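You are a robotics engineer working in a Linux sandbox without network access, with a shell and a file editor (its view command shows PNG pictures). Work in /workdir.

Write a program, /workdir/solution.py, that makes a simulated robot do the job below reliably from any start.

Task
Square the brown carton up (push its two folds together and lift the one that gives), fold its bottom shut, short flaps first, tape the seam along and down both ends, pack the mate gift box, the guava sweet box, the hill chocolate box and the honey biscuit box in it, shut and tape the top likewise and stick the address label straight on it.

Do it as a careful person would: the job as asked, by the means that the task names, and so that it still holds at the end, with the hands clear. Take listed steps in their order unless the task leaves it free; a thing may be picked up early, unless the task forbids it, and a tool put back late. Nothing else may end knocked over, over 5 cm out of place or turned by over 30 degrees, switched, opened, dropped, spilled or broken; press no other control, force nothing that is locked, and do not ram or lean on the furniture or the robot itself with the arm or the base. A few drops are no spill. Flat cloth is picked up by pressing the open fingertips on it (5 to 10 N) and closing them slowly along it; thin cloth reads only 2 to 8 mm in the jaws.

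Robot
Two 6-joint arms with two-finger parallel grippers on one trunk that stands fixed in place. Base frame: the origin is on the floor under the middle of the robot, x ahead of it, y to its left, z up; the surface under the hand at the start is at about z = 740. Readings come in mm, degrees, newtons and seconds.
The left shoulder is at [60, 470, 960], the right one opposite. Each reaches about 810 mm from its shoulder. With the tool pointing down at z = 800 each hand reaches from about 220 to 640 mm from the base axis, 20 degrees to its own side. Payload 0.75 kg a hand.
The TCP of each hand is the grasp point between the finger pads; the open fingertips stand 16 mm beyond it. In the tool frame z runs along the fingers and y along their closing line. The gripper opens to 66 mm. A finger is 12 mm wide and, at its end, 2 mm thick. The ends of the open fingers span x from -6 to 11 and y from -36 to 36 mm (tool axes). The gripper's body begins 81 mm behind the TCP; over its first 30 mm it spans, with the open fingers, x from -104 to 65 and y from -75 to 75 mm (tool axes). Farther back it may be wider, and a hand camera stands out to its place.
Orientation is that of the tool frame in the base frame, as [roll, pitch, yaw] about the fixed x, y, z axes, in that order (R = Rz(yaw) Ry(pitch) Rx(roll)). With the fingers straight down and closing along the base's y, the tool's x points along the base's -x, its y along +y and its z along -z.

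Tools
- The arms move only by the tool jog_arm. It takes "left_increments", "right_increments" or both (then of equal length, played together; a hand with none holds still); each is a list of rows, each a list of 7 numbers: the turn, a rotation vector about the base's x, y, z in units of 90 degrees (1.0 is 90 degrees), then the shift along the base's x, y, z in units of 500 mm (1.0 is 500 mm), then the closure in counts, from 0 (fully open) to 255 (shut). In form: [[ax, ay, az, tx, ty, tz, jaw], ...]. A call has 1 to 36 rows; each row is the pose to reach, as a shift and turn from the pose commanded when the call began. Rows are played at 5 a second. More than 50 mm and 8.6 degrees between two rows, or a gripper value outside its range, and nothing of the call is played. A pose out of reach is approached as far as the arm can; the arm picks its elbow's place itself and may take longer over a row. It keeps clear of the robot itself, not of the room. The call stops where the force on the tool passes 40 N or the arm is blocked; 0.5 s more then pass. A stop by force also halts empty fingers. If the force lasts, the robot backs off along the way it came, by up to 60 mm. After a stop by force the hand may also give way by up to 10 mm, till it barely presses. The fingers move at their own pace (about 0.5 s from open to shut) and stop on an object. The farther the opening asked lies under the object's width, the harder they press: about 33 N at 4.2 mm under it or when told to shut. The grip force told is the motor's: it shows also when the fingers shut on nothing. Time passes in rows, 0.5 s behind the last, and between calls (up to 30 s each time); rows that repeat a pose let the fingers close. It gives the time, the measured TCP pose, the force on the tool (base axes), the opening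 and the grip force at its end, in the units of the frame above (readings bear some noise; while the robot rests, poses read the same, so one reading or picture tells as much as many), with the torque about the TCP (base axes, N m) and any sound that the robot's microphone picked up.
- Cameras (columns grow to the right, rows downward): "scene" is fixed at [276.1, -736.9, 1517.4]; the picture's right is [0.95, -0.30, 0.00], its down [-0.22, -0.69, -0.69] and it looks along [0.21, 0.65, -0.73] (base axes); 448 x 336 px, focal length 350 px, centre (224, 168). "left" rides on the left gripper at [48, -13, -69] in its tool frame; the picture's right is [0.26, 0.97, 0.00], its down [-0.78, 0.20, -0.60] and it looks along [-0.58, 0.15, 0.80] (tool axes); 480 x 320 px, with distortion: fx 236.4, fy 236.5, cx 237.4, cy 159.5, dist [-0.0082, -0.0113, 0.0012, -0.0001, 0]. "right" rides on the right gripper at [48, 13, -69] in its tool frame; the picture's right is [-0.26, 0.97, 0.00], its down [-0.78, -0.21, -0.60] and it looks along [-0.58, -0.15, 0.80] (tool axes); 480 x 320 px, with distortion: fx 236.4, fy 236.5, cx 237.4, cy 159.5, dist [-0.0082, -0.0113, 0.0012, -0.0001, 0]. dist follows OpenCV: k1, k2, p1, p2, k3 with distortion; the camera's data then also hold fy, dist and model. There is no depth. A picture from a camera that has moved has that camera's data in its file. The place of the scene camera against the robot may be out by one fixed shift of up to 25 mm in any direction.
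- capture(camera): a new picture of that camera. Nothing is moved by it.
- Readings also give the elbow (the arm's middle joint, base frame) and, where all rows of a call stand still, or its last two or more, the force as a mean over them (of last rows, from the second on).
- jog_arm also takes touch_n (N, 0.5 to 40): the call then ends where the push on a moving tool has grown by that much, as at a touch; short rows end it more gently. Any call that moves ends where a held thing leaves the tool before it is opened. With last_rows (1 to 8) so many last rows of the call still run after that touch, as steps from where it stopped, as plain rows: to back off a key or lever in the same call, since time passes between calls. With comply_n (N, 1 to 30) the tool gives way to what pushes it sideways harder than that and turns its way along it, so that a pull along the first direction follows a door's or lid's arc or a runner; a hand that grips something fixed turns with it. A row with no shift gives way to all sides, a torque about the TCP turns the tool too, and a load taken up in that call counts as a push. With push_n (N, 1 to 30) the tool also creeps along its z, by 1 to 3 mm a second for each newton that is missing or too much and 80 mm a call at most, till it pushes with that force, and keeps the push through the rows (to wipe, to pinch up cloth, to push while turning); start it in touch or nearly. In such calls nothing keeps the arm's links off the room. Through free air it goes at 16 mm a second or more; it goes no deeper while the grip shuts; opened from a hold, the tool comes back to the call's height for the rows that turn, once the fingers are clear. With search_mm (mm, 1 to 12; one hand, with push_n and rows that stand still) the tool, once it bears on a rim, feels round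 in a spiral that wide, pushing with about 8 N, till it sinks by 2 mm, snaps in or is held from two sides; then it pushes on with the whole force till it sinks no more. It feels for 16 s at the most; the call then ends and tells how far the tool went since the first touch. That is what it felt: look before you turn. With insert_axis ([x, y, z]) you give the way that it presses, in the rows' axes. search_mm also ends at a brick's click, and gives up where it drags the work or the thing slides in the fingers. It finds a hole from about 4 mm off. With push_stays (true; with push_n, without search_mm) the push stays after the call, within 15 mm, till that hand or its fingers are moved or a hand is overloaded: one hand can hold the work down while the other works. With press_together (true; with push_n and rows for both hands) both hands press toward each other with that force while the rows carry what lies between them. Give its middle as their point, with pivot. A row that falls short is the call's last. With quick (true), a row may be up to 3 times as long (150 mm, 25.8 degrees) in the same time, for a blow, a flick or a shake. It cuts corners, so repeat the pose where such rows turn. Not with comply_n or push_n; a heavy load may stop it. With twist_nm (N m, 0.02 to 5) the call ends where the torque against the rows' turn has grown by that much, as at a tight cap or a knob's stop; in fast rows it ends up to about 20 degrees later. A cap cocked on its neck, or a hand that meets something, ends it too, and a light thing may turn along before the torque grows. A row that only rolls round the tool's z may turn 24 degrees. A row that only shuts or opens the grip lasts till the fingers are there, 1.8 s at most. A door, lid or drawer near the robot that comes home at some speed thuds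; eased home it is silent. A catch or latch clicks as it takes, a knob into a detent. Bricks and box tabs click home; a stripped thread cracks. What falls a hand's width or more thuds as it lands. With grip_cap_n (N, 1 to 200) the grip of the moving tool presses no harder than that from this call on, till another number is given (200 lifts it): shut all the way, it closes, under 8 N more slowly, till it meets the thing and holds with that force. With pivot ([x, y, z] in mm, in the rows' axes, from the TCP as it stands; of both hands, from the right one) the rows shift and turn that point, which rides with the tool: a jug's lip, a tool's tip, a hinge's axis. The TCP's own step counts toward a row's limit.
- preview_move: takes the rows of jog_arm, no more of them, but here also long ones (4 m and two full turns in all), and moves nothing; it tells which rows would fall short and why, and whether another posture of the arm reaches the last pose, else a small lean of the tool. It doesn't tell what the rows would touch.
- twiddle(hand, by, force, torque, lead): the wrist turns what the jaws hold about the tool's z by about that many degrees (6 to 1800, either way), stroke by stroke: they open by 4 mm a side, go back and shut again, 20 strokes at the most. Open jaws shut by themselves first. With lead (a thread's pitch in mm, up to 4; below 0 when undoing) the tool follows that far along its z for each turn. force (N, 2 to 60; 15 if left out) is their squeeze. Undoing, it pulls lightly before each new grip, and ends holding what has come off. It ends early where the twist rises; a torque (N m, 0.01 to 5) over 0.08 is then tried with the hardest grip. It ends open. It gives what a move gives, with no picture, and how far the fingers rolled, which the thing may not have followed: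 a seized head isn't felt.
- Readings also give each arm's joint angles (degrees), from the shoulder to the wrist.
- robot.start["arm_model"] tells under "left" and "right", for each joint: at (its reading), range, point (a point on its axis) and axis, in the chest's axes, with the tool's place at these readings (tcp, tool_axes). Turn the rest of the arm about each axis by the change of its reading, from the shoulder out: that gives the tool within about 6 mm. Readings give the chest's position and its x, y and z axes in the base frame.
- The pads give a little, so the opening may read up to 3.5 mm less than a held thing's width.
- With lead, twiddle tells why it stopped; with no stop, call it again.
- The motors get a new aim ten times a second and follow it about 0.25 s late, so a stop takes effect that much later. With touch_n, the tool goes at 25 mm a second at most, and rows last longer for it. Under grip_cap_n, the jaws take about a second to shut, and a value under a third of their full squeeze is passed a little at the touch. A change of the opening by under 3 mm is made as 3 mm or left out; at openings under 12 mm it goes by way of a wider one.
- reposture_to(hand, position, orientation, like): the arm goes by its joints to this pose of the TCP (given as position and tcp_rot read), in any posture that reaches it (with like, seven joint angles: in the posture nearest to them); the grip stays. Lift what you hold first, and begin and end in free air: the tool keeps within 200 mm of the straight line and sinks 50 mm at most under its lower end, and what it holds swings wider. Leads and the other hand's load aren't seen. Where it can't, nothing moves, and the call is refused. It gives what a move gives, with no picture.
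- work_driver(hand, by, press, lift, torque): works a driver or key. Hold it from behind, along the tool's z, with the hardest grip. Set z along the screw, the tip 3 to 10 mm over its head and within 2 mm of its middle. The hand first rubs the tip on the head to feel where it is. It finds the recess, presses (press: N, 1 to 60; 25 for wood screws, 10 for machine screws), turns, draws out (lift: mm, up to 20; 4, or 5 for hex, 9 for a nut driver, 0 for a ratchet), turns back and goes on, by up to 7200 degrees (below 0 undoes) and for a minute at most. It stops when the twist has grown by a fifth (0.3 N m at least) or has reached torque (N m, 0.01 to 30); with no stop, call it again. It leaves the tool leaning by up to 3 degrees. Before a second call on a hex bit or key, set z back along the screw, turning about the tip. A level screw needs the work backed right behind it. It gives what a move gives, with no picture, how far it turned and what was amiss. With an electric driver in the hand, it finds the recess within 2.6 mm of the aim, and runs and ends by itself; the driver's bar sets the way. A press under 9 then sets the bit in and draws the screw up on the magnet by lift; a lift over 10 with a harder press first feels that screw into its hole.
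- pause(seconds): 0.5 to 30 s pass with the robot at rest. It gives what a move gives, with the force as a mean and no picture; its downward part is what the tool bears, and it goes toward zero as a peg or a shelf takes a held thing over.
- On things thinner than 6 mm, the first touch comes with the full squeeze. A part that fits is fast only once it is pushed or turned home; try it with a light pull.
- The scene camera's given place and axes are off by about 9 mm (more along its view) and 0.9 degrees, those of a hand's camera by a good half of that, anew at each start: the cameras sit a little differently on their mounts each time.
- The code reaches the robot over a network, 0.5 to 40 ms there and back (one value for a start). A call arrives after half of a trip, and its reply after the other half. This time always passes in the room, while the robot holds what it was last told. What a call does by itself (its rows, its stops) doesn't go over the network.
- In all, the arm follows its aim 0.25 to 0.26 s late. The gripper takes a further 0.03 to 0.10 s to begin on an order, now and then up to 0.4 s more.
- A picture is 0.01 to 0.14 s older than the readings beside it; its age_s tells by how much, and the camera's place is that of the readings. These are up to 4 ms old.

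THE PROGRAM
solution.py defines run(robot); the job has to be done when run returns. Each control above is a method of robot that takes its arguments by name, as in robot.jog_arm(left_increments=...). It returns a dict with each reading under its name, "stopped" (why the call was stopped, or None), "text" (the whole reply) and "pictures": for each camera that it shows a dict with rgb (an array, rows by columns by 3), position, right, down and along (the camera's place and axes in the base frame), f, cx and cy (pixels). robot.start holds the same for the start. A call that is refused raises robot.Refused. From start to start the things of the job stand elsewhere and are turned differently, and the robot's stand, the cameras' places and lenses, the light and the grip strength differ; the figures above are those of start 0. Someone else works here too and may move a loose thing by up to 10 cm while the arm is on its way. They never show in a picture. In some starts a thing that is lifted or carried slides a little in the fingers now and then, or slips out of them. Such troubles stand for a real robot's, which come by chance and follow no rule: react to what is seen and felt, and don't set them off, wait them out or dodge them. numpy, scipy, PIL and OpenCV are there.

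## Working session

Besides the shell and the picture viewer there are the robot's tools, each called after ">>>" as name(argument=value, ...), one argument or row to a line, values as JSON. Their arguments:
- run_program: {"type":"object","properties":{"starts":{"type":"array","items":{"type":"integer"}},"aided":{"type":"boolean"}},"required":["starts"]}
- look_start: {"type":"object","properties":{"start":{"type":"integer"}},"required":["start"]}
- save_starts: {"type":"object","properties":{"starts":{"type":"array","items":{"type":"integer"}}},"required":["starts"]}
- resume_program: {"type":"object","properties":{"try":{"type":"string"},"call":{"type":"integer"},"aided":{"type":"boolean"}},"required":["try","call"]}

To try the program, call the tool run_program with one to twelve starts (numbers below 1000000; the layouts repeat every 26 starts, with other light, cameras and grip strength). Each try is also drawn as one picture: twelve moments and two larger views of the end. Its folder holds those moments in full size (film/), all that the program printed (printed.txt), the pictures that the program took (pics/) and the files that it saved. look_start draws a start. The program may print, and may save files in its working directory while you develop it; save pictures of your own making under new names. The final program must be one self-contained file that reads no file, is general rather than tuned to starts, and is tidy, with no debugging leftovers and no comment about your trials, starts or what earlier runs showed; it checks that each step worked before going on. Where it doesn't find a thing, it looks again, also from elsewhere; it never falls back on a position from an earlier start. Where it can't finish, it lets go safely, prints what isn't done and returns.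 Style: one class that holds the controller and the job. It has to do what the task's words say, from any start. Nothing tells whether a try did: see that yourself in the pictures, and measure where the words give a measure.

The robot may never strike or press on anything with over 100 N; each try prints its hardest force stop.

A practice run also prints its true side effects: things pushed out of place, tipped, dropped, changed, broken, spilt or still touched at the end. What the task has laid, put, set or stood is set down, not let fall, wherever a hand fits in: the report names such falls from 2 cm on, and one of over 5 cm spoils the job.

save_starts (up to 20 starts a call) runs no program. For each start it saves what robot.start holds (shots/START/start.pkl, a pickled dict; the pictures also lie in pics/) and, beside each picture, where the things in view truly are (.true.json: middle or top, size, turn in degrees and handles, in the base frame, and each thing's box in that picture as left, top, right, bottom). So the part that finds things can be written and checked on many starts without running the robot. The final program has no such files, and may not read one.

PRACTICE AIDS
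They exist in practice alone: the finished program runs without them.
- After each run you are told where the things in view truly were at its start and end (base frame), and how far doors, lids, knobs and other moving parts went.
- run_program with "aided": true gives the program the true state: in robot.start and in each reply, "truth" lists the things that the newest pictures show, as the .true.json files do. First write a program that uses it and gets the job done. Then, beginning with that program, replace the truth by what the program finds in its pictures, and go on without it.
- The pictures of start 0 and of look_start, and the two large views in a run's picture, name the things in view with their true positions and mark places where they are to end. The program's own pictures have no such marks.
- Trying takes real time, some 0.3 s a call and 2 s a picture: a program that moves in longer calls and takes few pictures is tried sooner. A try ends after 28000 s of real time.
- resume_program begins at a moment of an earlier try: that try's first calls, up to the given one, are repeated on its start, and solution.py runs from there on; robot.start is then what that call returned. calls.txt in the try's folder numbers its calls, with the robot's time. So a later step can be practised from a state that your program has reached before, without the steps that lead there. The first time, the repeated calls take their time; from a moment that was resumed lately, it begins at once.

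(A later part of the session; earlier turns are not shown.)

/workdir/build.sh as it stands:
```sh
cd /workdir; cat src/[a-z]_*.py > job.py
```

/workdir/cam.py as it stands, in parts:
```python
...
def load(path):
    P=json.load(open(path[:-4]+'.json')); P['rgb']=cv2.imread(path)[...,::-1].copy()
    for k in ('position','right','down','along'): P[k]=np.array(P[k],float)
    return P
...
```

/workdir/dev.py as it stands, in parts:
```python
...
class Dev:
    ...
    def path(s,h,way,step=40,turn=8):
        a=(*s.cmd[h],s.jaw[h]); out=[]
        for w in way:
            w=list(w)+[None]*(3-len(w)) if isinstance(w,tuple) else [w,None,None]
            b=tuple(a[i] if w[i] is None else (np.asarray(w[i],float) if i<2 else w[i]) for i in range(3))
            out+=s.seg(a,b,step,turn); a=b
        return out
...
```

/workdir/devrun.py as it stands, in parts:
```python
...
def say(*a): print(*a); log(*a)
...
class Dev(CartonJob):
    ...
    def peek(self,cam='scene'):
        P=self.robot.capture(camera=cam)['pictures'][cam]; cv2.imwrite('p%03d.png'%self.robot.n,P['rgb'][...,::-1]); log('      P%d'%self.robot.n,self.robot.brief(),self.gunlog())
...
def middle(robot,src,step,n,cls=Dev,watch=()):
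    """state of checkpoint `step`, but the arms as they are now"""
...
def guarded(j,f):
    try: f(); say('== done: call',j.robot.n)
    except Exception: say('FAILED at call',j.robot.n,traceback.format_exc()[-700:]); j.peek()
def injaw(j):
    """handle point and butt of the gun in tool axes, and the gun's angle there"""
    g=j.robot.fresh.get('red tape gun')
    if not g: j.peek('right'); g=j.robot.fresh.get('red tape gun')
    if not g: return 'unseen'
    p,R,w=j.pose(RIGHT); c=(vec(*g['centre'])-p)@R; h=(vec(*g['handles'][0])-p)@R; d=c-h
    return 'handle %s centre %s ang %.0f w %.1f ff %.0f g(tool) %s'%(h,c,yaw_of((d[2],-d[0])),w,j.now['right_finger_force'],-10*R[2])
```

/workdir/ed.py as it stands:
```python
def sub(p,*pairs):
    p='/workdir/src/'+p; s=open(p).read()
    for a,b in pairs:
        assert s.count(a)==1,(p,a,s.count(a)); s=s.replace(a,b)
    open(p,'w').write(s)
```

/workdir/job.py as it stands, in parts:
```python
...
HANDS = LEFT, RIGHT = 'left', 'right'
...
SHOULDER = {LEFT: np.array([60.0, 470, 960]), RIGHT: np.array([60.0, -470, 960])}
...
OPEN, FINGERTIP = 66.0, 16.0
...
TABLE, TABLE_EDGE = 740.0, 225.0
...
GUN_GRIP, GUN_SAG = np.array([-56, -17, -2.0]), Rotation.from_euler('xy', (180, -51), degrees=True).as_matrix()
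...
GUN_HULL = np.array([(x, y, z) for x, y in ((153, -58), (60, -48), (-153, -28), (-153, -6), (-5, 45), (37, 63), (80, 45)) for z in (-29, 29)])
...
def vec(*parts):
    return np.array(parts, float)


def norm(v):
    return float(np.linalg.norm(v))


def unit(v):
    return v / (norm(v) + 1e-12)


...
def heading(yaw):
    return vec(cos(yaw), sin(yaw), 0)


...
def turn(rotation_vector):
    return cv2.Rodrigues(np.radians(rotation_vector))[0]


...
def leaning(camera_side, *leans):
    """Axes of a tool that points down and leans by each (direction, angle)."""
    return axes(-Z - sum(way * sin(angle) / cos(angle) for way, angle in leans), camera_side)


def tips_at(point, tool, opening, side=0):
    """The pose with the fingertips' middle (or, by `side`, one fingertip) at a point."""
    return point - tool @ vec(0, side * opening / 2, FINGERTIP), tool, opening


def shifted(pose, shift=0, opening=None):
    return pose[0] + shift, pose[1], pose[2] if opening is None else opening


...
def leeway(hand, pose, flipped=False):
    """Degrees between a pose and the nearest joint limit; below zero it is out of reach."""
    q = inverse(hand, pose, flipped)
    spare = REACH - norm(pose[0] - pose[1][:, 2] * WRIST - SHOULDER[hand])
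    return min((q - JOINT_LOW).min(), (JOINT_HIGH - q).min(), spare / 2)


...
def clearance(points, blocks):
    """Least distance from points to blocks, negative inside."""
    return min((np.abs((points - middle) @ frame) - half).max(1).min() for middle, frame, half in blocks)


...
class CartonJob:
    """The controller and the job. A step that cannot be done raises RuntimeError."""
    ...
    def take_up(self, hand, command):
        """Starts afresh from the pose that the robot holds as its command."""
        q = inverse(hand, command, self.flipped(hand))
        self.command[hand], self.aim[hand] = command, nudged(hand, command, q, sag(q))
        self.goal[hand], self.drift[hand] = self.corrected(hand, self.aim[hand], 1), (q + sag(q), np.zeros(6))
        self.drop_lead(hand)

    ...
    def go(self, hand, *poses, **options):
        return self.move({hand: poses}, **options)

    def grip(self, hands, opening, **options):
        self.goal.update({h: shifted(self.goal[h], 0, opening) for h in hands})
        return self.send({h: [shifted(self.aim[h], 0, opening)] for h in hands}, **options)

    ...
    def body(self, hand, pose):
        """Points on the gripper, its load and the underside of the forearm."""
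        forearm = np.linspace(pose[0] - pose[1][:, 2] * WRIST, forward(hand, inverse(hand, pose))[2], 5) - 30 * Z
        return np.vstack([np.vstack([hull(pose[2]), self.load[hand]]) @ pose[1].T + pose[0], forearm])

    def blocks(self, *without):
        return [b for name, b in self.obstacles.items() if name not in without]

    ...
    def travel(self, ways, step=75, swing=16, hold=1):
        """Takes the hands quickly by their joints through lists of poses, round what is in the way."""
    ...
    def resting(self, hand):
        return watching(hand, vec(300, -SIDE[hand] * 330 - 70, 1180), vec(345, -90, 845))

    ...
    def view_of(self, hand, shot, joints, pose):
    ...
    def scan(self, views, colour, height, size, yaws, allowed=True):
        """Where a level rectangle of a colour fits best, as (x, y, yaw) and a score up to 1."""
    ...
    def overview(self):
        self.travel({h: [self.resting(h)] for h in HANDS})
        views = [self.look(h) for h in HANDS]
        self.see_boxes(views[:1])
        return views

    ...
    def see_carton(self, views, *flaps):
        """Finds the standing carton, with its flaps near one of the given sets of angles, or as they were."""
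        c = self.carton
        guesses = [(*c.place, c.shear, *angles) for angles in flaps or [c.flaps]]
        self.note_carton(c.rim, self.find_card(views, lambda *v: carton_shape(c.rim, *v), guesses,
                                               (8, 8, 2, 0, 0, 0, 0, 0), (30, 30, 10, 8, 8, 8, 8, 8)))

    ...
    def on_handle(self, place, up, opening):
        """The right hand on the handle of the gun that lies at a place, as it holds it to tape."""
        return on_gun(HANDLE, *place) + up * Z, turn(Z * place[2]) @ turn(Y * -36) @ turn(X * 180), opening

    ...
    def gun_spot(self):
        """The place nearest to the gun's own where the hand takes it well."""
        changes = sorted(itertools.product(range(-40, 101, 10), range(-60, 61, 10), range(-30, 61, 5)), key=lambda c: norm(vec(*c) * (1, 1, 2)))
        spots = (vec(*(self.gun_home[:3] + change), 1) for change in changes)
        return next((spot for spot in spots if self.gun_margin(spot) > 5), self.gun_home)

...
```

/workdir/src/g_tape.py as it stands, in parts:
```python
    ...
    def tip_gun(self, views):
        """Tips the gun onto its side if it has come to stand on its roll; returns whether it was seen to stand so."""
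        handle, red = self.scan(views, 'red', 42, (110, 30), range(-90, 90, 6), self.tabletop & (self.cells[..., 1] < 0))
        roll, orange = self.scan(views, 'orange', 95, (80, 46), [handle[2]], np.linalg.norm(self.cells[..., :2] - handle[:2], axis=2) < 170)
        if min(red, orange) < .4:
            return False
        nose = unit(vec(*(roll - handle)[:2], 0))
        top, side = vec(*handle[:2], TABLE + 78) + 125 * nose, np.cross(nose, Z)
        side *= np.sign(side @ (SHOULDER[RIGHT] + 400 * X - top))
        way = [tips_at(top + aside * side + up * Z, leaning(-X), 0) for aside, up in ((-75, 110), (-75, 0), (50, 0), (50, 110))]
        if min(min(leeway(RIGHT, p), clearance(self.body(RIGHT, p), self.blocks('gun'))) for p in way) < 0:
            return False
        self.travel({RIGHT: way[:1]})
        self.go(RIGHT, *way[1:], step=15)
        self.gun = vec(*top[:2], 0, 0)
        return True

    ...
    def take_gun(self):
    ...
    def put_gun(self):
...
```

```bash
cd /workdir; awk '/^#22[3-9]|^#2[3-5][0-9]/{p=1} p' runs/111_start53/log.txt | sed -E 's/front \[[^r]*(red|$)/\1/; s/q \[[^]]*\]//' | cut -c1-230 | head -90
```

```text
#223 t349 travel:532 rows 20 | r tips [ 495.5 -492.5  984.2] lag [-2.7  3.   4.9] F [  5.5  -1.5 -10.3] w 21.7  
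      T front [397.0, -10.0, 876.0] 159.0 90 back wall [334.0, -172.0, 876.0]   bbf 88 bw 90 fbf 88 lbf 90 lw 90 rbf 90 rw 90 red [522.0, -448.0, 982.0] 40.0 86 roller [-334.4 -177.2  147.5] tilt -36 skew [50.6  4.3] read [-334.6 
#224 t352  rows 10 | r tips [ 493.7 -491.   843.3] lag [-1.   1.4 -2. ] F [-4.2 -0.6  6.5] w 21.7  
      T front [397.0, -10.0, 876.0] 159.0 90 back wall [334.0, -172.0, 876.0]   btf 1 bw 90 fbf 88 ltf 0 lw 90 rbf 90 rw 90 red [520.0, -446.0, 840.0] 40.0 87 roller [-330.9 -175.6    5.6] tilt -36 skew [50.6  3.5] read [-331.2 -1
#225 t353  rows 1 | r tips [ 494.7 -489.9  844.5] lag [-2.   0.4 -3.1] F [-1.9 -0.2  3.9] w 66.0  
      T front [397.0, -10.0, 876.0] 159.0 90 back wall [334.0, -172.0, 876.0]   btf 1 bw 90 fbf 88 ltf 0 lw 90 rbf 90 rw 90 red [528.0, -447.0, 806.0] 37.0 90 roller [-362.  -155.5  -82.2] tilt 7 skew [47.6  5.4] read [-330.1 -177
#226 t354  rows 8 | r tips [ 451.  -489.   849.6] lag [-0.  0.  0.] F [13.5  2.  13.4] w 66.0  ['right hand out of reach, approached as far as the arm can: row 3 (row 3: joint 5 at its end (1 is at the shoulder); short by 19.0 mm 
      T front [397.0, -10.0, 876.0] 159.0 90 back wall [334.0, -172.0, 876.0]   btf 1 bw 90 fbf 88 ltf 0 lw 90 rbf 90 rw 90 red [501.0, -448.0, 808.0] 31.0 90 
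      P227 front [397.0, -10.0, 876.0] 159.0 90 back wall [334.0, -172.0, 876.0]   btf 1 bw 90 fbf 88 lbf 90 lw 90 rbf 90 rw 90 red [501.0, -448.0, 808.0] 31.0 90 
{'name': 'red tape gun', 'centre': [501.0, -448.0, 808.0], 'size': [307.0, 125.0, 58.0], 'yaw': 31.0, 'tilt': 90, 'foot_top_z': [727.0, 889.0], 'handles': [[424.0, -495.0, 837.0]]}
#228 t357 overview:1033>travel:532 rows 14 | l tips [ 327.5  187.5 1117.9] lag [-1.1  1.  -0.2] F [-1.5  0.5 -0.5] w 66.0  | r tips [ 321.2 -338.4 1090.5] lag [ 7.5  3.6 21. ] F [-0.3 -1.4 -3. ] w 66.0 q [ 10 -15 101  23  93 -41] 
      T front [365.0, 13.0, 876.0] 152.0 90 back wall [285.0, -142.0, 876.0]   bbf 88 btf 0 bw 90 fbf 88 lbf 90 lw 90 rbf 90 rw 90 red [317.0, -428.0, 789.0] 106.0 90 
#229 look left overview:1034>look:564 front [365.0, 13.0, 876.0] 152.0 90 back wall [285.0, -142.0, 876.0]   bbf 88 btf 0 bw 90 fbf 88 lbf 90 lw 90 rbf 90 rw 90 red [317.0, -428.0, 789.0] 106.0 90
#230 look right overview:1034>look:564 front [365.0, 13.0, 876.0] 152.0 90 back wall [285.0, -142.0, 876.0]   bbf 88 btf 0 bw 90 fbf 88 lbf 90 lw 90 rbf 90 rw 90 red [317.0, -428.0, 789.0] 106.0 90
   fit overview:1035>see_boxes:799>seek_box:785 [405. 210. 740.  90.   0.   0.] -> [404.5 215.  740.   90.4   0.    0. ] sd [1.3 0.9 1.5 2.6 0.1 0.1] agree 1.00
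   fit overview:1035>see_boxes:799>seek_box:785 [510. 165. 740.  90.   0.   0.] -> [506.1 171.7 739.6  89.1  -0.    0. ] sd [1.1 1.1 1.5 1.3 0.1 0.1] agree 0.82
   fit overview:1035>see_boxes:799>seek_box:785 [330. 300. 740.  60.   0.   0.] -> [330. 300. 740.  60.   0.   0.] sd [20.  20.   1.5 10.   0.1  0.1] agree 0.00
   fit overview:1035>see_boxes:799>seek_box:785 [273.2 161.1 740.   27.6   0.    0. ] -> [273.2 161.1 740.   27.6   0.    0. ] sd [20.  20.   1.5 10.   0.1  0.1] agree 0.00
   fit see_carton:1275>find_card:1047 [316.8 -67.2  60.1   0.9  90.   90.   90.   90. ] -> [325.4 -65.3  61.4   0.8  90.   90.   87.9  87.6] sd [0.5 0.5 0.5 0.5 8.  8.  3.2 3.1] agree 0.97
#231 t360 take_gun:1526>see_gun:1462>search:849>repose:544>travel:532 rows 5 | r tips [ 471.5 -465.  1053.6] lag [ 0.6 -0.1 -6.1] F [-8.4 -0.5 -4. ] w 66.0  
      T front [365.0, 13.0, 876.0] 152.0 90 bbf 88 fbf 88 ftf 1 lbf 90 lw 90 rbf 90 rw 90 red [317.0, -428.0, 789.0] 106.0 90 
#232 look right take_gun:1526>see_gun:1462>search:850>look:564 front [365.0, 13.0, 876.0] 152.0 90 bbf 88 fbf 88 ftf 1 lbf 90 lw 90 rbf 90 rw 90 red [317.0, -428.0, 789.0] 106.0 90
#233 t361 take_gun:1526>see_gun:1462>search:849>repose:544>travel:532 rows 4 | r tips [ 477.2 -315.5 1050.3] lag [ 2.3 -4.2 -2.7] F [-9.2 -4.4 -5.2] w 66.0  
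      T front [365.0, 13.0, 876.0] 152.0 90 back wall [285.0, -142.0, 876.0]   bbf 88 bw 90 fbf 88 lbf 90 lw 90 rbf 90 rw 90 red [317.0, -428.0, 789.0] 106.0 90 
#234 look right take_gun:1526>see_gun:1462>search:850>look:564 front [365.0, 13.0, 876.0] 152.0 90 back wall [285.0, -142.0, 876.0]   bbf 88 bw 90 fbf 88 lbf 90 ltf 0 lw 90 rbf 90 rw 90 red [317.0, -428.0, 789.0] 106.0 90
#235 t363 take_gun:1526>see_gun:1462>search:849>repose:544>travel:532 rows 6 | r tips [ 470.8 -608.4 1052.2] lag [-1.   0.2 -4.6] F [ 6.9 -1.6  1.9] w 66.0  
      T front [365.0, 13.0, 876.0] 152.0 90 bbf 88 fbf 88 ftf 1 lbf 90 lw 90 rbf 90 rtf -0 rw 90 red [317.0, -428.0, 789.0] 106.0 90 
#236 look right take_gun:1526>see_gun:1462>search:850>look:564 front [365.0, 13.0, 876.0] 152.0 90 bbf 88 fbf 88 ftf 1 lbf 90 lw 90 rbf 90 rtf -0 rw 90 red [317.0, -428.0, 789.0] 106.0 90
#237 t365 take_gun:1526>see_gun:1462>search:849>repose:544>travel:532 rows 4 | r tips [ 540.3 -463.8 1060.4] lag [-2.  -2.8 -5.6] F [-6.9 -0.6 -3.1] w 66.0  
      T front [365.0, 13.0, 876.0] 152.0 90 bbf 88 fbf 88 ftf 1 lbf 90 lw 90 rbf 90 rw 90 red [317.0, -428.0, 789.0] 106.0 90 
#238 look right take_gun:1526>see_gun:1462>search:850>look:564 front [365.0, 13.0, 876.0] 152.0 90 bbf 88 fbf 88 ftf 1 lbf 90 lw 90 rbf 90 rw 90 red [317.0, -428.0, 789.0] 106.0 90
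#239 t366 take_gun:1526>see_gun:1462>search:849>repose:544>travel:532 rows 4 | r tips [ 374.6 -517.2 1047.2] lag [-3.7 -3.5 -2.3] F [ 7.6 -0.3  1.9] w 66.0  
      T front [365.0, 13.0, 876.0] 152.0 90 bbf 88 fbf 88 ftf 1 lbf 90 lw 90 rbf 90 rtf -0 rw 90 red [317.0, -428.0, 789.0] 106.0 90 
#240 look right take_gun:1526>see_gun:1462>search:850>look:564 front [365.0, 13.0, 876.0] 152.0 90 bbf 88 fbf 88 ftf 1 lbf 90 lw 90 rbf 90 rtf -0 rw 90 red [317.0, -428.0, 789.0] 106.0 90
   fit take_gun:1526>see_gun:1462>search:851>seek:1456>seek_gun:831 [ 295.1 -428.8  108. ] -> [ 305.  -424.6  105.4] sd [1.4 1.  0.8] agree 0.53
#241 t368 take_gun:1526>see_gun:1462>search:849>repose:544>travel:532 rows 4 | r tips [ 377.6 -342.9 1044.7] lag [ 1.2 -5.8  0.2] F [-4.9 -1.8 -2.2] w 66.0  
      T front [365.0, 13.0, 876.0] 152.0 90 back wall [285.0, -142.0, 876.0]   bbf 88 bw 90 fbf 88 lbf 90 ltf 0 lw 90 rbf 90 rw 90 red [317.0, -428.0, 789.0] 106.0 90 
#242 look right take_gun:1526>see_gun:1462>search:850>look:564 front [365.0, 13.0, 876.0] 152.0 90 back wall [285.0, -142.0, 876.0]   bbf 88 btf 0 bw 90 fbf 88 lbf 90 lw 90 rbf 90 rw 90 red [317.0, -428.0, 789.0] 106.0 90
   fit take_gun:1526>see_gun:1462>search:851>seek:1456>seek_gun:831 [ 327.4 -418.3  108. ] -> [ 335.8 -408.4  105.5] sd [1.3 1.2 0.6] agree 0.61
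#243 t370 take_gun:1526>see_gun:1462>search:849>repose:544>travel:532 rows 3 | r tips [ 323.5 -422.8 1048. ] lag [-2.1 -2.1 -3.1] F [5.5 0.8 1.6] w 66.0  
      T front [365.0, 13.0, 876.0] 152.0 90 back wall [285.0, -142.0, 876.0]   bbf 88 bw 90 fbf 88 ftf 1 lbf 90 lw 90 rbf 90 rw 90 red [317.0, -428.0, 789.0] 106.0 90 
#244 look right take_gun:1526>see_gun:1462>search:850>look:564 front [365.0, 13.0, 876.0] 152.0 90 back wall [285.0, -142.0, 876.0]   bbf 88 bw 90 fbf 88 ftf 1 lbf 90 lw 90 rbf 90 rw 90 red [317.0, -428.0, 789.0] 106.0 90
   fit take_gun:1526>see_gun:1462>search:851>seek:1456>seek_gun:831 [ 304.  -420.6  102. ] -> [ 313.8 -416.4   99.6] sd [3.5 1.6 1.8] agree 0.38
#245 t371 take_gun:1526>see_gun:1462>search:849>repose:544>travel:532 rows 4 | r tips [ 329.5 -270.1 1048.3] lag [ 0.6  0.5 -3.3] F [-5.6 -4.  -4.3] w 66.0  
      T front [365.0, 13.0, 876.0] 152.0 90 back wall [285.0, -142.0, 876.0]   bbf 88 btf 0 bw 90 fbf 88 lbf 90 lw 90 rbf 90 rw 90 red [317.0, -428.0, 789.0] 106.0 90 
#246 look right take_gun:1526>see_gun:1462>search:850>look:564 front [365.0, 13.0, 876.0] 152.0 90 back wall [285.0, -142.0, 876.0]   bbf 88 btf 0 bw 90 fbf 88 lbf 90 ltf 0 lw 90 rbf 90 red [317.0, -428.0, 789.0] 106.0 90
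   fit take_gun:1526>see_gun:1462>search:851>seek:1456>seek_gun:831 [ 304.  -420.6  102. ] -> [ 307.  -410.9  102.6] sd [1.8 1.4 0.9] agree 0.30
#247 t373 take_gun:1526>see_gun:1462>search:849>repose:544>travel:532 rows 6 | r tips [ 319.2 -576.3 1049.1] lag [-4.4  1.6 -4.1] F [ 5.2 -1.6  2.3] w 66.0  
      T front [365.0, 13.0, 876.0] 152.0 90 bbf 88 fbf 88 ftf 1 lbf 90 lw 90 rbf 90 rtf -0 rw 90 red [317.0, -428.0, 789.0] 106.0 90 
#248 look right take_gun:1526>see_gun:1462>search:850>look:564 front [365.0, 13.0, 876.0] 152.0 90 bbf 88 fbf 88 ftf 1 lbf 90 lw 90 rbf 90 rtf -0 rw 90 red [317.0, -428.0, 789.0] 106.0 90
   fit take_gun:1526>see_gun:1462>search:851>seek:1456>seek_gun:831 [ 304.  -424.6  102. ] -> [ 309.1 -419.   102.2] sd [1.2 1.  0.7] agree 0.37
#249 t375 take_gun:1526>see_gun:1462>search:849>repose:544>travel:532 rows 4 | r tips [ 451.5 -423.6 1047.1] lag [-1.3 -0.2 -2.1] F [-9.  -2.1 -3.5] w 66.0  
      T front [365.0, 13.0, 876.0] 152.0 90 back wall [285.0, -142.0, 876.0]   bbf 88 bw 90 fbf 88 lbf 90 lw 90 rbf 90 rw 90 red [317.0, -428.0, 789.0] 106.0 90 
#250 look right take_gun:1526>see_gun:1462>search:850>look:564 front [365.0, 13.0, 876.0] 152.0 90 back wall [285.0, -142.0, 876.0]   bbf 88 bw 90 fbf 88 lbf 90 lw 90 rbf 90 rw 90 red [317.0, -428.0, 789.0] 106.0 90
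   fit take_gun:1526>see_gun:1462>search:851>seek:1456>seek_gun:831 [ 327.4 -418.3  108. ] -> [ 324.5 -420.2  110.8] sd [1.4 1.1 0.8] agree 0.35
#251 t377 take_gun:1526>see_gun:1462>search:849>repose:544>travel:532 rows 5 | r tips [ 187.6 -482.7 1052.5] lag [ 0.6  1.2 -7.6] F [ 3.  -0.2  2.3] w 66.0  
      T front [365.0, 13.0, 876.0] 152.0 90 back wall [285.0, -142.0, 876.0]   bbf 88 bw 90 fbf 88 ftf 1 lbf 90 rbf 90 rtf -0 rw 90 red [317.0, -428.0, 789.0] 106.0 90 
#252 look right take_gun:1526>see_gun:1462>search:850>look:564 front [365.0, 13.0, 876.0] 152.0 90 back wall [285.0, -142.0, 876.0]   bbf 88 bw 90 fbf 88 ftf 1 lbf 90 rbf 90 rtf -0 rw 90 red [317.0, -428.0, 789.0] 106.0 90
   fit take_gun:1526>see_gun:1462>search:851>seek:1456>seek_gun:831 [ 304.  -424.6  102. ] -> [ 313.7 -418.    99.5] sd [1.3 0.8 0.7] agree 0.36
#253 t379 take_gun:1526>see_gun:1462>search:849>repose:544>travel:532 rows 5 | r tips [ 207.4 -307.4 1047.6] lag [-2.7 -2.9 -2.7] F [-3.1 -4.3 -1.8] w 66.0  
      T front [365.0, 13.0, 876.0] 152.0 90 back wall [285.0, -142.0, 876.0]   bbf 88 btf 0 bw 90 fbf 88 lbf 90 lw 90 rbf 90 rw 90 red [317.0, -428.0, 789.0] 106.0 90 
#254 look right take_gun:1526>see_gun:1462>search:850>look:564 front [365.0, 13.0, 876.0] 152.0 90 back wall [285.0, -142.0, 876.0]   bbf 88 btf 0 bw 90 fbf 88 lbf 90 lw 90 rbf 90 rw 90 red [317.0, -428.0, 789.0] 106.0 90
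   fit take_gun:1526>see_gun:1462>search:851>seek:1456>seek_gun:831 [ 304.  -424.6  102. ] -> [ 317.9 -417.1   96.3] sd [1.2 0.9 0.7] agree 0.32
FAILED at call 254 n guarded
    try: f(); say('== done: call',j.robot.n)
         ~^^
  File "solution.py", line 19, in f
    j.gun=vec(x,y,0,0); j.see_carton(j.overview(),(90,90,90,90)); j.take_gun(); say('taken',j.robot.n,injaw(j))
                                                                  ~~~~~~~~~~^^
  File "/workdir/job.py", line 1526, in take_gun
    if not self.see_gun(handy):
           ~~~~~~~~~~~~^^^^^^^
  File "/workdir/job.py", line 1462, in see_gun
    self.search(RIGHT, 'tape gun', seek, before)
    ~~~~~~~~~~~^^^^^^^^^^^^^^^^^^^^^^^^^^^^^^^^^
  File "/workdir/job.py", line 853, in search
    raise RuntimeError(f'the {what} is not to be seen')
RuntimeError: the tape gun is not to be seen

      P255 front [365.0, 13.0, 876.0] 152.0 90 back wall [285.0, -142.0, 876.0]   bbf 88 btf 0 bw 90 fbf 88 ftf 1 lbf 90 ltf 0 lw 90 rbf 90 rw 90 red [317.0, -428.0, 789.0] 106.0 90 
```

View /workdir/runs/111_start53/film.png

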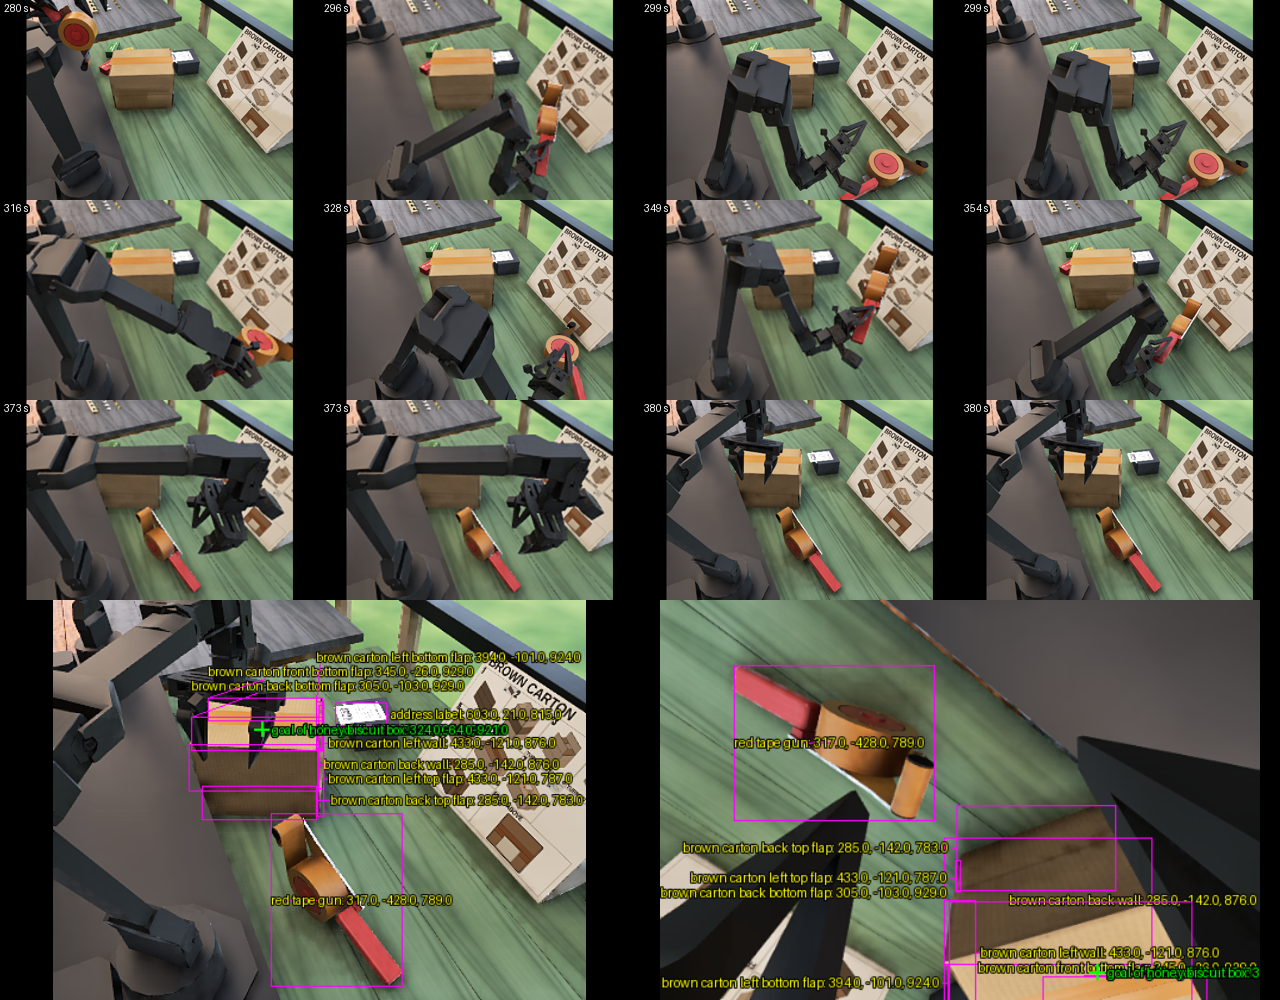

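```bash
cd /workdir; cat > t_up.py <<'E'
import sys,pickle,glob,types
from job import *
np.set_printoptions(precision=2,suppress=True)
run,ck,ns=sys.argv[1],sys.argv[2],list(map(int,sys.argv[3:]))
R='/workdir/runs/%s_start%s/'%tuple(run.split('_'))
j=CartonJob.__new__(CartonJob); j.__dict__.update(pickle.load(open('/workdir/runs/'+ck+'.pkl','rb'))[1]); j.obstacles.pop('gun')
views=[]
for n in ns:
    v=pickle.load(open(R+'v%03d.pkl'%n,'rb')); views.append(j.view_of(v['hand'],v['shot'],v['joints'],v['pose']))
    g=v['truth'].get('red tape gun')
    handle,s=j.scan(views,'red',42,(110,30),range(-90,90,6),j.tabletop&(j.cells[...,1]<0))
    near=np.linalg.norm(j.cells[...,:2]-handle[:2],axis=2)<170
    roll,o=j.scan(views,'orange',95,(80,46),[handle[2]],near)
    print(n,g and (g['centre'],g['yaw'],g['handles']),'handle',handle,'%.2f'%s,roll,'%.2f'%o)
    nose = unit(vec(*(roll - handle)[:2], 0))
    top, side = vec(*handle[:2], TABLE + 78) + 125 * nose, np.cross(nose, Z)
    side *= np.sign(side @ (SHOULDER[RIGHT] + 400 * X - top))
    way = [tips_at(top + aside * side + up * Z, leaning(-X), 0) for aside, up in ((-75, 110), (-75, 0), (50, 0), (50, 110))]
    print('   ',[(round(leeway(RIGHT, p)), round(clearance(j.body(RIGHT, p), j.blocks('gun')))) for p in way])
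E
python3 t_up.py 111_53 106_start53/ck06 244 246 248 250 252 254;  python3 t_up.py 106_53 106_start53/ck11 366 368 370
```

```text
244 ([317.0, -428.0, 789.0], 106.0, [[343.0, -518.0, 772.0]]) handle [ 340. -508.  -78.] 0.91 [ 292. -348.  -78.] 0.63
    [(37, 63), (25, 20), (50, 78), (59, 99)]
246 ([317.0, -428.0, 789.0], 106.0, [[343.0, -518.0, 772.0]]) handle [ 340. -508.  -78.] 0.90 [ 292. -348.  -78.] 0.36
    [(37, 63), (25, 20), (50, 78), (59, 99)]
248 ([317.0, -428.0, 789.0], 106.0, [[343.0, -518.0, 772.0]]) handle [ 340. -508.  -78.] 0.91 [ 292. -348.  -78.] 0.36
    [(37, 63), (25, 20), (50, 78), (59, 99)]
250 ([317.0, -428.0, 789.0], 106.0, [[343.0, -518.0, 772.0]]) handle [ 340. -508.  -78.] 0.90 [ 292. -348.  -78.] 0.36
    [(37, 63), (25, 20), (50, 78), (59, 99)]
252 ([317.0, -428.0, 789.0], 106.0, [[343.0, -518.0, 772.0]]) handle [ 340. -508.  -78.] 0.89 [ 292. -348.  -78.] 0.36
    [(37, 63), (25, 20), (50, 78), (59, 99)]
254 ([317.0, -428.0, 789.0], 106.0, [[343.0, -518.0, 772.0]]) handle [ 340. -508.  -78.] 0.88 [ 292. -348.  -78.] 0.35
    [(37, 63), (25, 20), (50, 78), (59, 99)]
366 ([358.0, -577.0, 789.0], 76.0, [[336.0, -668.0, 772.0]]) handle [ 340. -660.   72.] 0.90 [ 376. -504.   72.] 0.82
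    [(47, 83), (36, 68), (54, 78), (57, 178)]
368 ([358.0, -577.0, 789.0], 76.0, [[336.0, -668.0, 772.0]]) handle [ 336. -664.   72.] 0.86 [ 376. -504.   72.] 0.64
    [(46, 82), (36, 68), (54, 78), (57, 178)]
370 ([358.0, -577.0, 789.0], 76.0, [[336.0, -668.0, 772.0]]) handle [ 340. -660.   72.] 0.88 [ 376. -504.   72.] 0.64
    [(47, 83), (36, 68), (54, 78), (57, 178)]
```

```bash
cd /workdir; cat > /tmp/e1.py <<'E'
from ed import sub
sub('g_tape.py',('if min(red, orange) < .4:','if red < .6 or orange < .25:'))
E
PYTHONPATH=. python3 /tmp/e1.py; sh build.sh; cat > solution.py <<'E'
import sys; sys.path.insert(0,"/workdir")
from devrun import *
def run(robot):
    j=middle(robot,106,6,230); j.robot.more='gun'
    j.gun_home=j.gun.copy(); j.gun=vec(400,-450,0,0); j.obstacles.pop('gun',None)
    def f():
        j.see_carton(j.overview(),(90,90,90,90)); j.take_gun(); say('taken',j.robot.n,injaw(j)); j.put_gun()
    guarded(j,f)
E
```

```text
(no output)
```

>>> resume_program(
  try="111_start53",
  call=230,
  aided=true,
)

```text
start 53: the program ran to its end; ended at 394 s after 23 calls; force stops 0; side effects: none; picture: runs/112_start53/film.png
truly, at the start (base frame, mm): brown carton middle [329.0, -183.0, 742.0], turned -99.0 degrees; mate gift box middle [477.0, 21.0, 760.0], turned -14.0 degrees; brown carton inside top [284.0, -176.0, 828.0], turned -99.0 degrees; guava sweet box middle [274.0, 159.0, 757.0], turned 28.0 degrees; hill chocolate box middle [513.0, 188.0, 753.0], turned 13.0 degrees; honey biscuit box middle [391.0, 173.0, 760.0], turned -62.0 degrees; address label middle [603.0, 21.0, 815.0], turned -103.0 degrees; brown carton left wall middle [334.0, -148.0, 749.0], turned to 2.0 degrees (shut 90.0, open 0.0);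 brown carton left top flap middle [423.0, -162.0, 749.0], turned to 0.0 degrees (shut 90.0, open 0.0); brown carton front top flap middle [421.0, -197.0, 742.0], turned to 0.0 degrees (shut 90.0, open 0.0); brown carton left bottom flap middle [245.0, -134.0, 749.0], turned to 0.0 degrees (shut 90.0, open 0.0); brown carton front bottom flap middle [236.0, -169.0, 742.0], turned to 0.0 degrees (shut 90.0, open 0.0); brown carton back wall middle [303.0, -351.0, 752.0], turned to 178.0 degrees (shut 90.0, open 0.0); brown carton back top flap middle [396.0, -365.0, 752.0], turned to 0.0 degrees (shut 90.0, open 0.0); brown carton back bottom flap middle [210.0, -336.0, 752.0], turned to 0.0 degrees (shut 90.0, open 0.0); brown carton right wall middle [297.0, -386.0, 745.0], turned to 2.0 degrees (shut 90.0, open 0.0)
truly, at the end (base frame, mm): brown carton middle [397.0, -10.0, 876.0], turned 159.0 degrees; mate gift box middle [333.0, 303.0, 760.0], turned -120.0 degrees; brown carton inside top [365.0, -91.0, 921.0], turned 159.0 degrees; guava sweet box middle [274.0, 159.0, 757.0], turned 28.0 degrees; hill chocolate box middle [508.0, 170.0, 753.0], turned 90.0 degrees; honey biscuit box middle [404.0, 213.0, 760.0], turned -89.0 degrees; address label middle [603.0, 21.0, 815.0], turned -103.0 degrees; red tape gun middle [390.0, -631.0, 769.0], turned 2.0 degrees; brown carton front bottom flap middle [381.0, -50.0, 929.0], turned to 87.6 degrees (shut 90.0, open 0.0); brown carton right bottom flap middle [293.0, -62.0, 924.0], turned to 89.6 degrees (shut 90.0, open 0.0); brown carton right wall middle [252.0, -47.0, 876.0], turned to 90.3 degrees (shut 90.0, open 0.0); brown carton back bottom flap middle [350.0, -132.0, 929.0], turned to 87.7 degrees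 (shut 90.0, open 0.0); brown carton left bottom flap middle [439.0, -120.0, 924.0], turned to 89.6 degrees (shut 90.0, open 0.0); brown carton front top flap middle [397.0, -10.0, 783.0], turned to -0.0 degrees (shut 90.0, open 0.0); brown carton right top flap middle [252.0, -47.0, 787.0], turned to -0.0 degrees (shut 90.0, open 0.0); brown carton left wall middle [479.0, -136.0, 876.0], turned to 90.3 degrees (shut 90.0, open 0.0)
truly, parts that move: brown carton left wall turns from 90 (shut) to 0 (open) degrees: 2 at the start, 2 to 90.3 on the way, 90.3 at the end; brown carton left top flap turns from 90 (shut) to 0 (open) degrees: 0 at the start, 0 to 0 on the way, 0 at the end; brown carton front top flap turns from 90 (shut) to 0 (open) degrees: 0 at the start, 0 to 0 on the way, -0 at the end; brown carton left bottom flap turns from 90 (shut) to 0 (open) degrees: 0 at the start, 0 to 89.6 on the way, 89.6 at the end; brown carton front bottom flap turns from 90 (shut) to 0 (open) degrees: 0 at the start, 0 to 87.6 on the way, 87.6 at the end; brown carton back wall turns from 90 (shut) to 0 (open) degrees: 178 at the start, 89.7 to 178 on the way, 89.7 at the end; brown carton back top flap turns from 90 (shut) to 0 (open) degrees: 0 at the start, 0 to 0.9 on the way, 0.9 at the end; brown carton back bottom flap turns from 90 (shut) to 0 (open) degrees: 0 at the start, 0 to 87.7 on the way, 87.7 at the end
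taken 247 handle [-19.4  -1.3 -30. ] centre [ 41.8 -21.6  40.6] ang -41 w 21.7 ff 28 g(tool) [-5.8  0.1  8.2]
== done: call 253
```

```bash
cd /workdir; cat runs/112_start53/log.txt | sed -E 's/front \[[^r]*(red|$)/\1/; s/q \[[^]]*\]//; s/back wall.*red/red/; s/T front.*red/T red/' | grep -E 'tip_gun|T red|taken|move_gun|FAIL' | cut -c1-200 | head -50
```

```text
      T red [292.0, -753.0, 769.0] -4.0 0 
      T red [292.0, -753.0, 769.0] -4.0 0 
      T red [292.0, -753.0, 769.0] -4.0 0 
      T red [292.0, -753.0, 769.0] -4.0 0 
      T red [292.0, -753.0, 769.0] -4.0 0 
      T red [292.0, -755.0, 769.0] -3.0 0 
      T red [290.0, -754.0, 921.0] -3.0 14 
      T red [290.0, -754.0, 923.0] -3.0 14 
taken 247 handle [-19.4  -1.3 -30. ] centre [ 41.8 -21.6  40.6] ang -41 w 21.7 ff 28 g(tool) [-5.8  0.1  8.2]
      T red [389.0, -626.0, 884.0] 3.0 16 roller [-358.8 -481.2  -82.7] tilt 16 skew [-14.   55.3] read [-357.7 -491.7  -91.1] 18
      T red [390.0, -629.0, 834.0] 3.0 15 roller [-361.1 -485.1 -131.6] tilt 16 skew [-13.6  55.4] read [-359.8 -494.6 -140. ] 18
      T red [390.0, -629.0, 771.0] 2.0 1 roller [-365.6 -483.5 -160.9] tilt 1 skew [-1.1 57.3] read [-361.  -495.6 -212.2] 17
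      T red [390.0, -631.0, 769.0] 2.0 0 
      T red [390.0, -631.0, 769.0] 2.0 0 
```

```bash
cd /workdir; cat > solution.py <<'E'
import sys; sys.path.insert(0,"/workdir")
from devrun import *
def run(robot):
    j=middle(robot,106,6,184); j.robot.more='gun'
    j.gun_home=j.gun.copy(); j.load[RIGHT]=(GUN_HULL-GUN_GRIP)@GUN_SAG; j.obstacles.pop('gun',None)
    for h in HANDS: j.command[h]=shifted(j.command[h],0,0 if h==RIGHT else OPEN); j.take_up(h,j.command[h])
    def held(x,y,yaw,up,op=0,roll=-90,pitch=-14):
        F=turn(Z*yaw)@turn(Y*pitch)@turn(X*roll)
        return vec(x,y,789+up)+F@GUN_GRIP,F@GUN_SAG,op
    def f():
        close_by = vec(290, -450, 1060), turn(Z * -50) @ turn(Y * 70) @ turn(X * 90) @ GUN_SAG, 0
        spot=j.gun_spot(); n=0
        j.travel({RIGHT:[close_by,j.on_handle(spot,160,0)],LEFT:[j.resting(LEFT)]},step=36,swing=9)
        for x,y,yaw,roll,pitch in ((520,-500,60,-92,0),(500,-520,70,-90,5),(520,-470,55,-95,-5),(510,-520,65,-88,10),(520,-500,60,-97,0),(500,-520,70,-93,12)):
            a=lambda u:held(x,y,yaw,u,0,roll,pitch)
            j.travel({RIGHT:[a(200)]},step=36,swing=9); j.go(RIGHT,a(42),step=15); j.grip([RIGHT],OPEN); j.load[RIGHT]=np.zeros((0,3))
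            left=heading(yaw+90); j.go(RIGHT,shifted(j.goal[RIGHT],55*left),step=8); j.go(RIGHT,shifted(j.goal[RIGHT],150*Z)); j.peek(); g=j.robot.fresh.get('red tape gun'); say(g and (g['centre'],g['yaw'],g['tilt']))
            j.gun=vec(x,y,0,0); j.see_carton(j.overview(),(90,90,90,90)); j.take_gun(); say('taken',j.robot.n)
            n+=bool(g and g['tilt']==90)
            if n>1: break
        j.put_gun()
    guarded(j,f)
E
```

```text
(no output)
```

>>> resume_program(
  try="106_start53",
  call=184,
  aided=true,
)

```text
start 53: the program ran to its end; ended at 368 s after 57 calls; force stops 0; side effects: none; picture: runs/113_start53/film.png
truly, at the start (base frame, mm): brown carton middle [329.0, -183.0, 742.0], turned -99.0 degrees; mate gift box middle [477.0, 21.0, 760.0], turned -14.0 degrees; brown carton inside top [284.0, -176.0, 828.0], turned -99.0 degrees; guava sweet box middle [274.0, 159.0, 757.0], turned 28.0 degrees; hill chocolate box middle [513.0, 188.0, 753.0], turned 13.0 degrees; honey biscuit box middle [391.0, 173.0, 760.0], turned -62.0 degrees; address label middle [603.0, 21.0, 815.0], turned -103.0 degrees; brown carton left wall middle [334.0, -148.0, 749.0], turned to 2.0 degrees (shut 90.0, open 0.0); brown carton left top flap middle [423.0, -162.0, 749.0], turned to 0.0 degrees (shut 90.0, open 0.0); brown carton front top flap middle [421.0, -197.0, 742.0], turned to 0.0 degrees (shut 90.0, open 0.0); brown carton left bottom flap middle [245.0, -134.0, 749.0], turned to 0.0 degrees (shut 90.0, open 0.0); brown carton front bottom flap middle [236.0, -169.0, 742.0], turned to 0.0 degrees (shut 90.0, open 0.0); brown carton back wall middle [303.0, -351.0, 752.0], turned to 178.0 degrees (shut 90.0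, open 0.0); brown carton back top flap middle [396.0, -365.0, 752.0], turned to 0.0 degrees (shut 90.0, open 0.0); brown carton back bottom flap middle [210.0, -336.0, 752.0], turned to 0.0 degrees (shut 90.0, open 0.0); brown carton right wall middle [297.0, -386.0, 745.0], turned to 2.0 degrees (shut 90.0, open 0.0)
truly, at the end (base frame, mm): brown carton middle [397.0, -10.0, 876.0], turned 159.0 degrees; mate gift box middle [333.0, 303.0, 760.0], turned -120.0 degrees; brown carton inside top [365.0, -91.0, 921.0], turned 159.0 degrees; guava sweet box middle [274.0, 159.0, 757.0], turned 28.0 degrees; hill chocolate box middle [508.0, 170.0, 753.0], turned 90.0 degrees; honey biscuit box middle [404.0, 213.0, 760.0], turned -89.0 degrees; address label middle [603.0, 21.0, 815.0], turned -103.0 degrees; red tape gun middle [488.0, -451.0, 827.0], turned 62.0 degrees; brown carton back wall middle [334.0, -172.0, 876.0], turned to 89.7 degrees (shut 90.0, open 0.0); brown carton back bottom flap middle [350.0, -132.0, 929.0], turned to 87.7 degrees (shut 90.0, open 0.0); brown carton front bottom flap middle [381.0, -50.0, 929.0], turned to 87.6 degrees (shut 90.0, open 0.0); brown carton right bottom flap middle [293.0, -62.0, 924.0], turned to 89.6 degrees (shut 90.0, open 0.0); brown carton right wall middle [252.0, -47.0, 876.0], turned to 90.3 degrees (shut 90.0, open 0.0); brown carton back top flap middle [335.0, -172.0, 783.0], turned to 0.9 degrees (shut 90.0, open 0.0); brown carton front top flap middle [397.0, -10.0, 783.0], turned to -0.0 degrees (shut 90.0, open 0.0); brown carton left top flap middle [479.0, -136.0, 787.0], turned to 0.0 degrees (shut 90.0, open 0.0)
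truly, parts that move: brown carton left wall turns from 90 (shut) to 0 (open) degrees: 2 at the start, 2 to 90.3 on the way, 90.3 at the end; brown carton left top flap turns from 90 (shut) to 0 (open) degrees: 0 at the start, 0 to 0 on the way, 0 at the end; brown carton front top flap turns from 90 (shut) to 0 (open) degrees: 0 at the start, 0 to 0 on the way, -0 at the end; brown carton left bottom flap turns from 90 (shut) to 0 (open) degrees: 0 at the start, 0 to 89.6 on the way, 89.6 at the end; brown carton front bottom flap turns from 90 (shut) to 0 (open) degrees: 0 at the start, 0 to 87.6 on the way, 87.6 at the end; brown carton back wall turns from 90 (shut) to 0 (open) degrees: 178 at the start, 89.7 to 178 on the way, 89.7 at the end; brown carton back top flap turns from 90 (shut) to 0 (open) degrees: 0 at the start, 0 to 0.9 on the way, 0.9 at the end; brown carton back bottom flap turns from 90 (shut) to 0 (open) degrees: 0 at the start, 0 to 87.7 on the way, 87.7 at the end
([523.0, -565.0, 769.0], 128.0, 0)
taken 219
([488.0, -452.0, 827.0], 62.0, 90)
FAILED at call 240 ne 104, in guarded
    try: f(); say('== done: call',j.robot.n)
         ~^^
  File "solution.py", line 18, in f
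    j.gun=vec(x,y,0,0); j.see_carton(j.overview(),(90,90,90,90)); j.take_gun(); say('taken',j.robot.n)
                                                                  ~~~~~~~~~~^^
  File "/workdir/job.py", line 1526, in take_gun
    if not self.see_gun(handy):
           ~~~~~~~~~~~~^^^^^^^
  File "/workdir/job.py", line 1462, in see_gun
    self.search(RIGHT, 'tape gun', seek, before)
    ~~~~~~~~~~~^^^^^^^^^^^^^^^^^^^^^^^^^^^^^^^^^
  File "/workdir/job.py", line 853, in search
    raise RuntimeError(f'the {what} is not to be seen')
RuntimeError: the tape gun is not to be seen
```

```bash
cd /workdir; cat runs/113_start53/log.txt | sed -E 's/front \[[^r]*(red|$)/\1/; s/q \[[^]]*\]//; s/back wall.*red/red/; s/T front.*red/T red/' | grep -A1 -E 'tip_gun|taken|FAIL' | cut -c1-200 | head -50
```

```text
taken 219
#220 t347 travel:532 rows 16 | r tips [ 492.8 -565.3 1009.3] lag [4.  2.1 0.1] F [-4.6  3.1 -2.9] w 21.7  
--
FAILED at call 240 ne 104, in guarded
    try: f(); say('== done: call',j.robot.n)
--
    j.gun=vec(x,y,0,0); j.see_carton(j.overview(),(90,90,90,90)); j.take_gun(); say('taken',j.robot.n)
                                                                  ~~~~~~~~~~^^
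```

```bash
cd /workdir; python3 t_up.py 113_53 106_start53/ck06 230 232 234 236 238 240; python3 - <<'E'
import pickle,cv2,numpy as np
ims=[pickle.load(open(f'/workdir/runs/113_start53/v{n}.pkl','rb'))['shot']['rgb'][...,::-1] for n in (230,232,234,236,238,240)]
cv2.imwrite('/workdir/view/a.png',np.vstack([np.hstack(ims[:3]),np.hstack(ims[3:])]))
E
```

```text
230 ([488.0, -451.0, 827.0], 62.0, [[465.0, -495.0, 908.0]]) handle [ 476. -476.   42.] 0.62 [ 572. -412.   42.] 0.15
    [(0, 182), (12, 78), (32, 78), (27, 96)]
232 ([488.0, -451.0, 827.0], 62.0, [[465.0, -495.0, 908.0]]) handle [ 472. -516.   66.] 0.55 [ 524. -364.   66.] 0.26
    [(17, 136), (28, 78), (47, 68), (54, 68)]
234 ([488.0, -451.0, 827.0], 62.0, [[465.0, -495.0, 908.0]]) handle [ 460. -508.   42.] 0.38 [ 532. -360.   42.] 0.22
    [(17, 142), (28, 78), (46, 69), (54, 69)]
236 ([488.0, -451.0, 827.0], 62.0, [[465.0, -495.0, 908.0]]) handle [ 484. -484.   60.] 0.42 [ 528. -360.   60.] 0.25
    [(9, 128), (21, 78), (44, 43), (52, 43)]
238 ([488.0, -451.0, 827.0], 62.0, [[465.0, -495.0, 908.0]]) handle [ 484. -484.   60.] 0.42 [ 520. -372.   60.] 0.24
    [(10, 124), (23, 78), (44, 45), (53, 45)]
240 ([488.0, -451.0, 827.0], 62.0, [[465.0, -495.0, 908.0]]) handle [ 488. -484.   60.] 0.26 [ 524. -368.   60.] 0.14
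    [(8, 126), (21, 78), (44, 44), (52, 44)]
```

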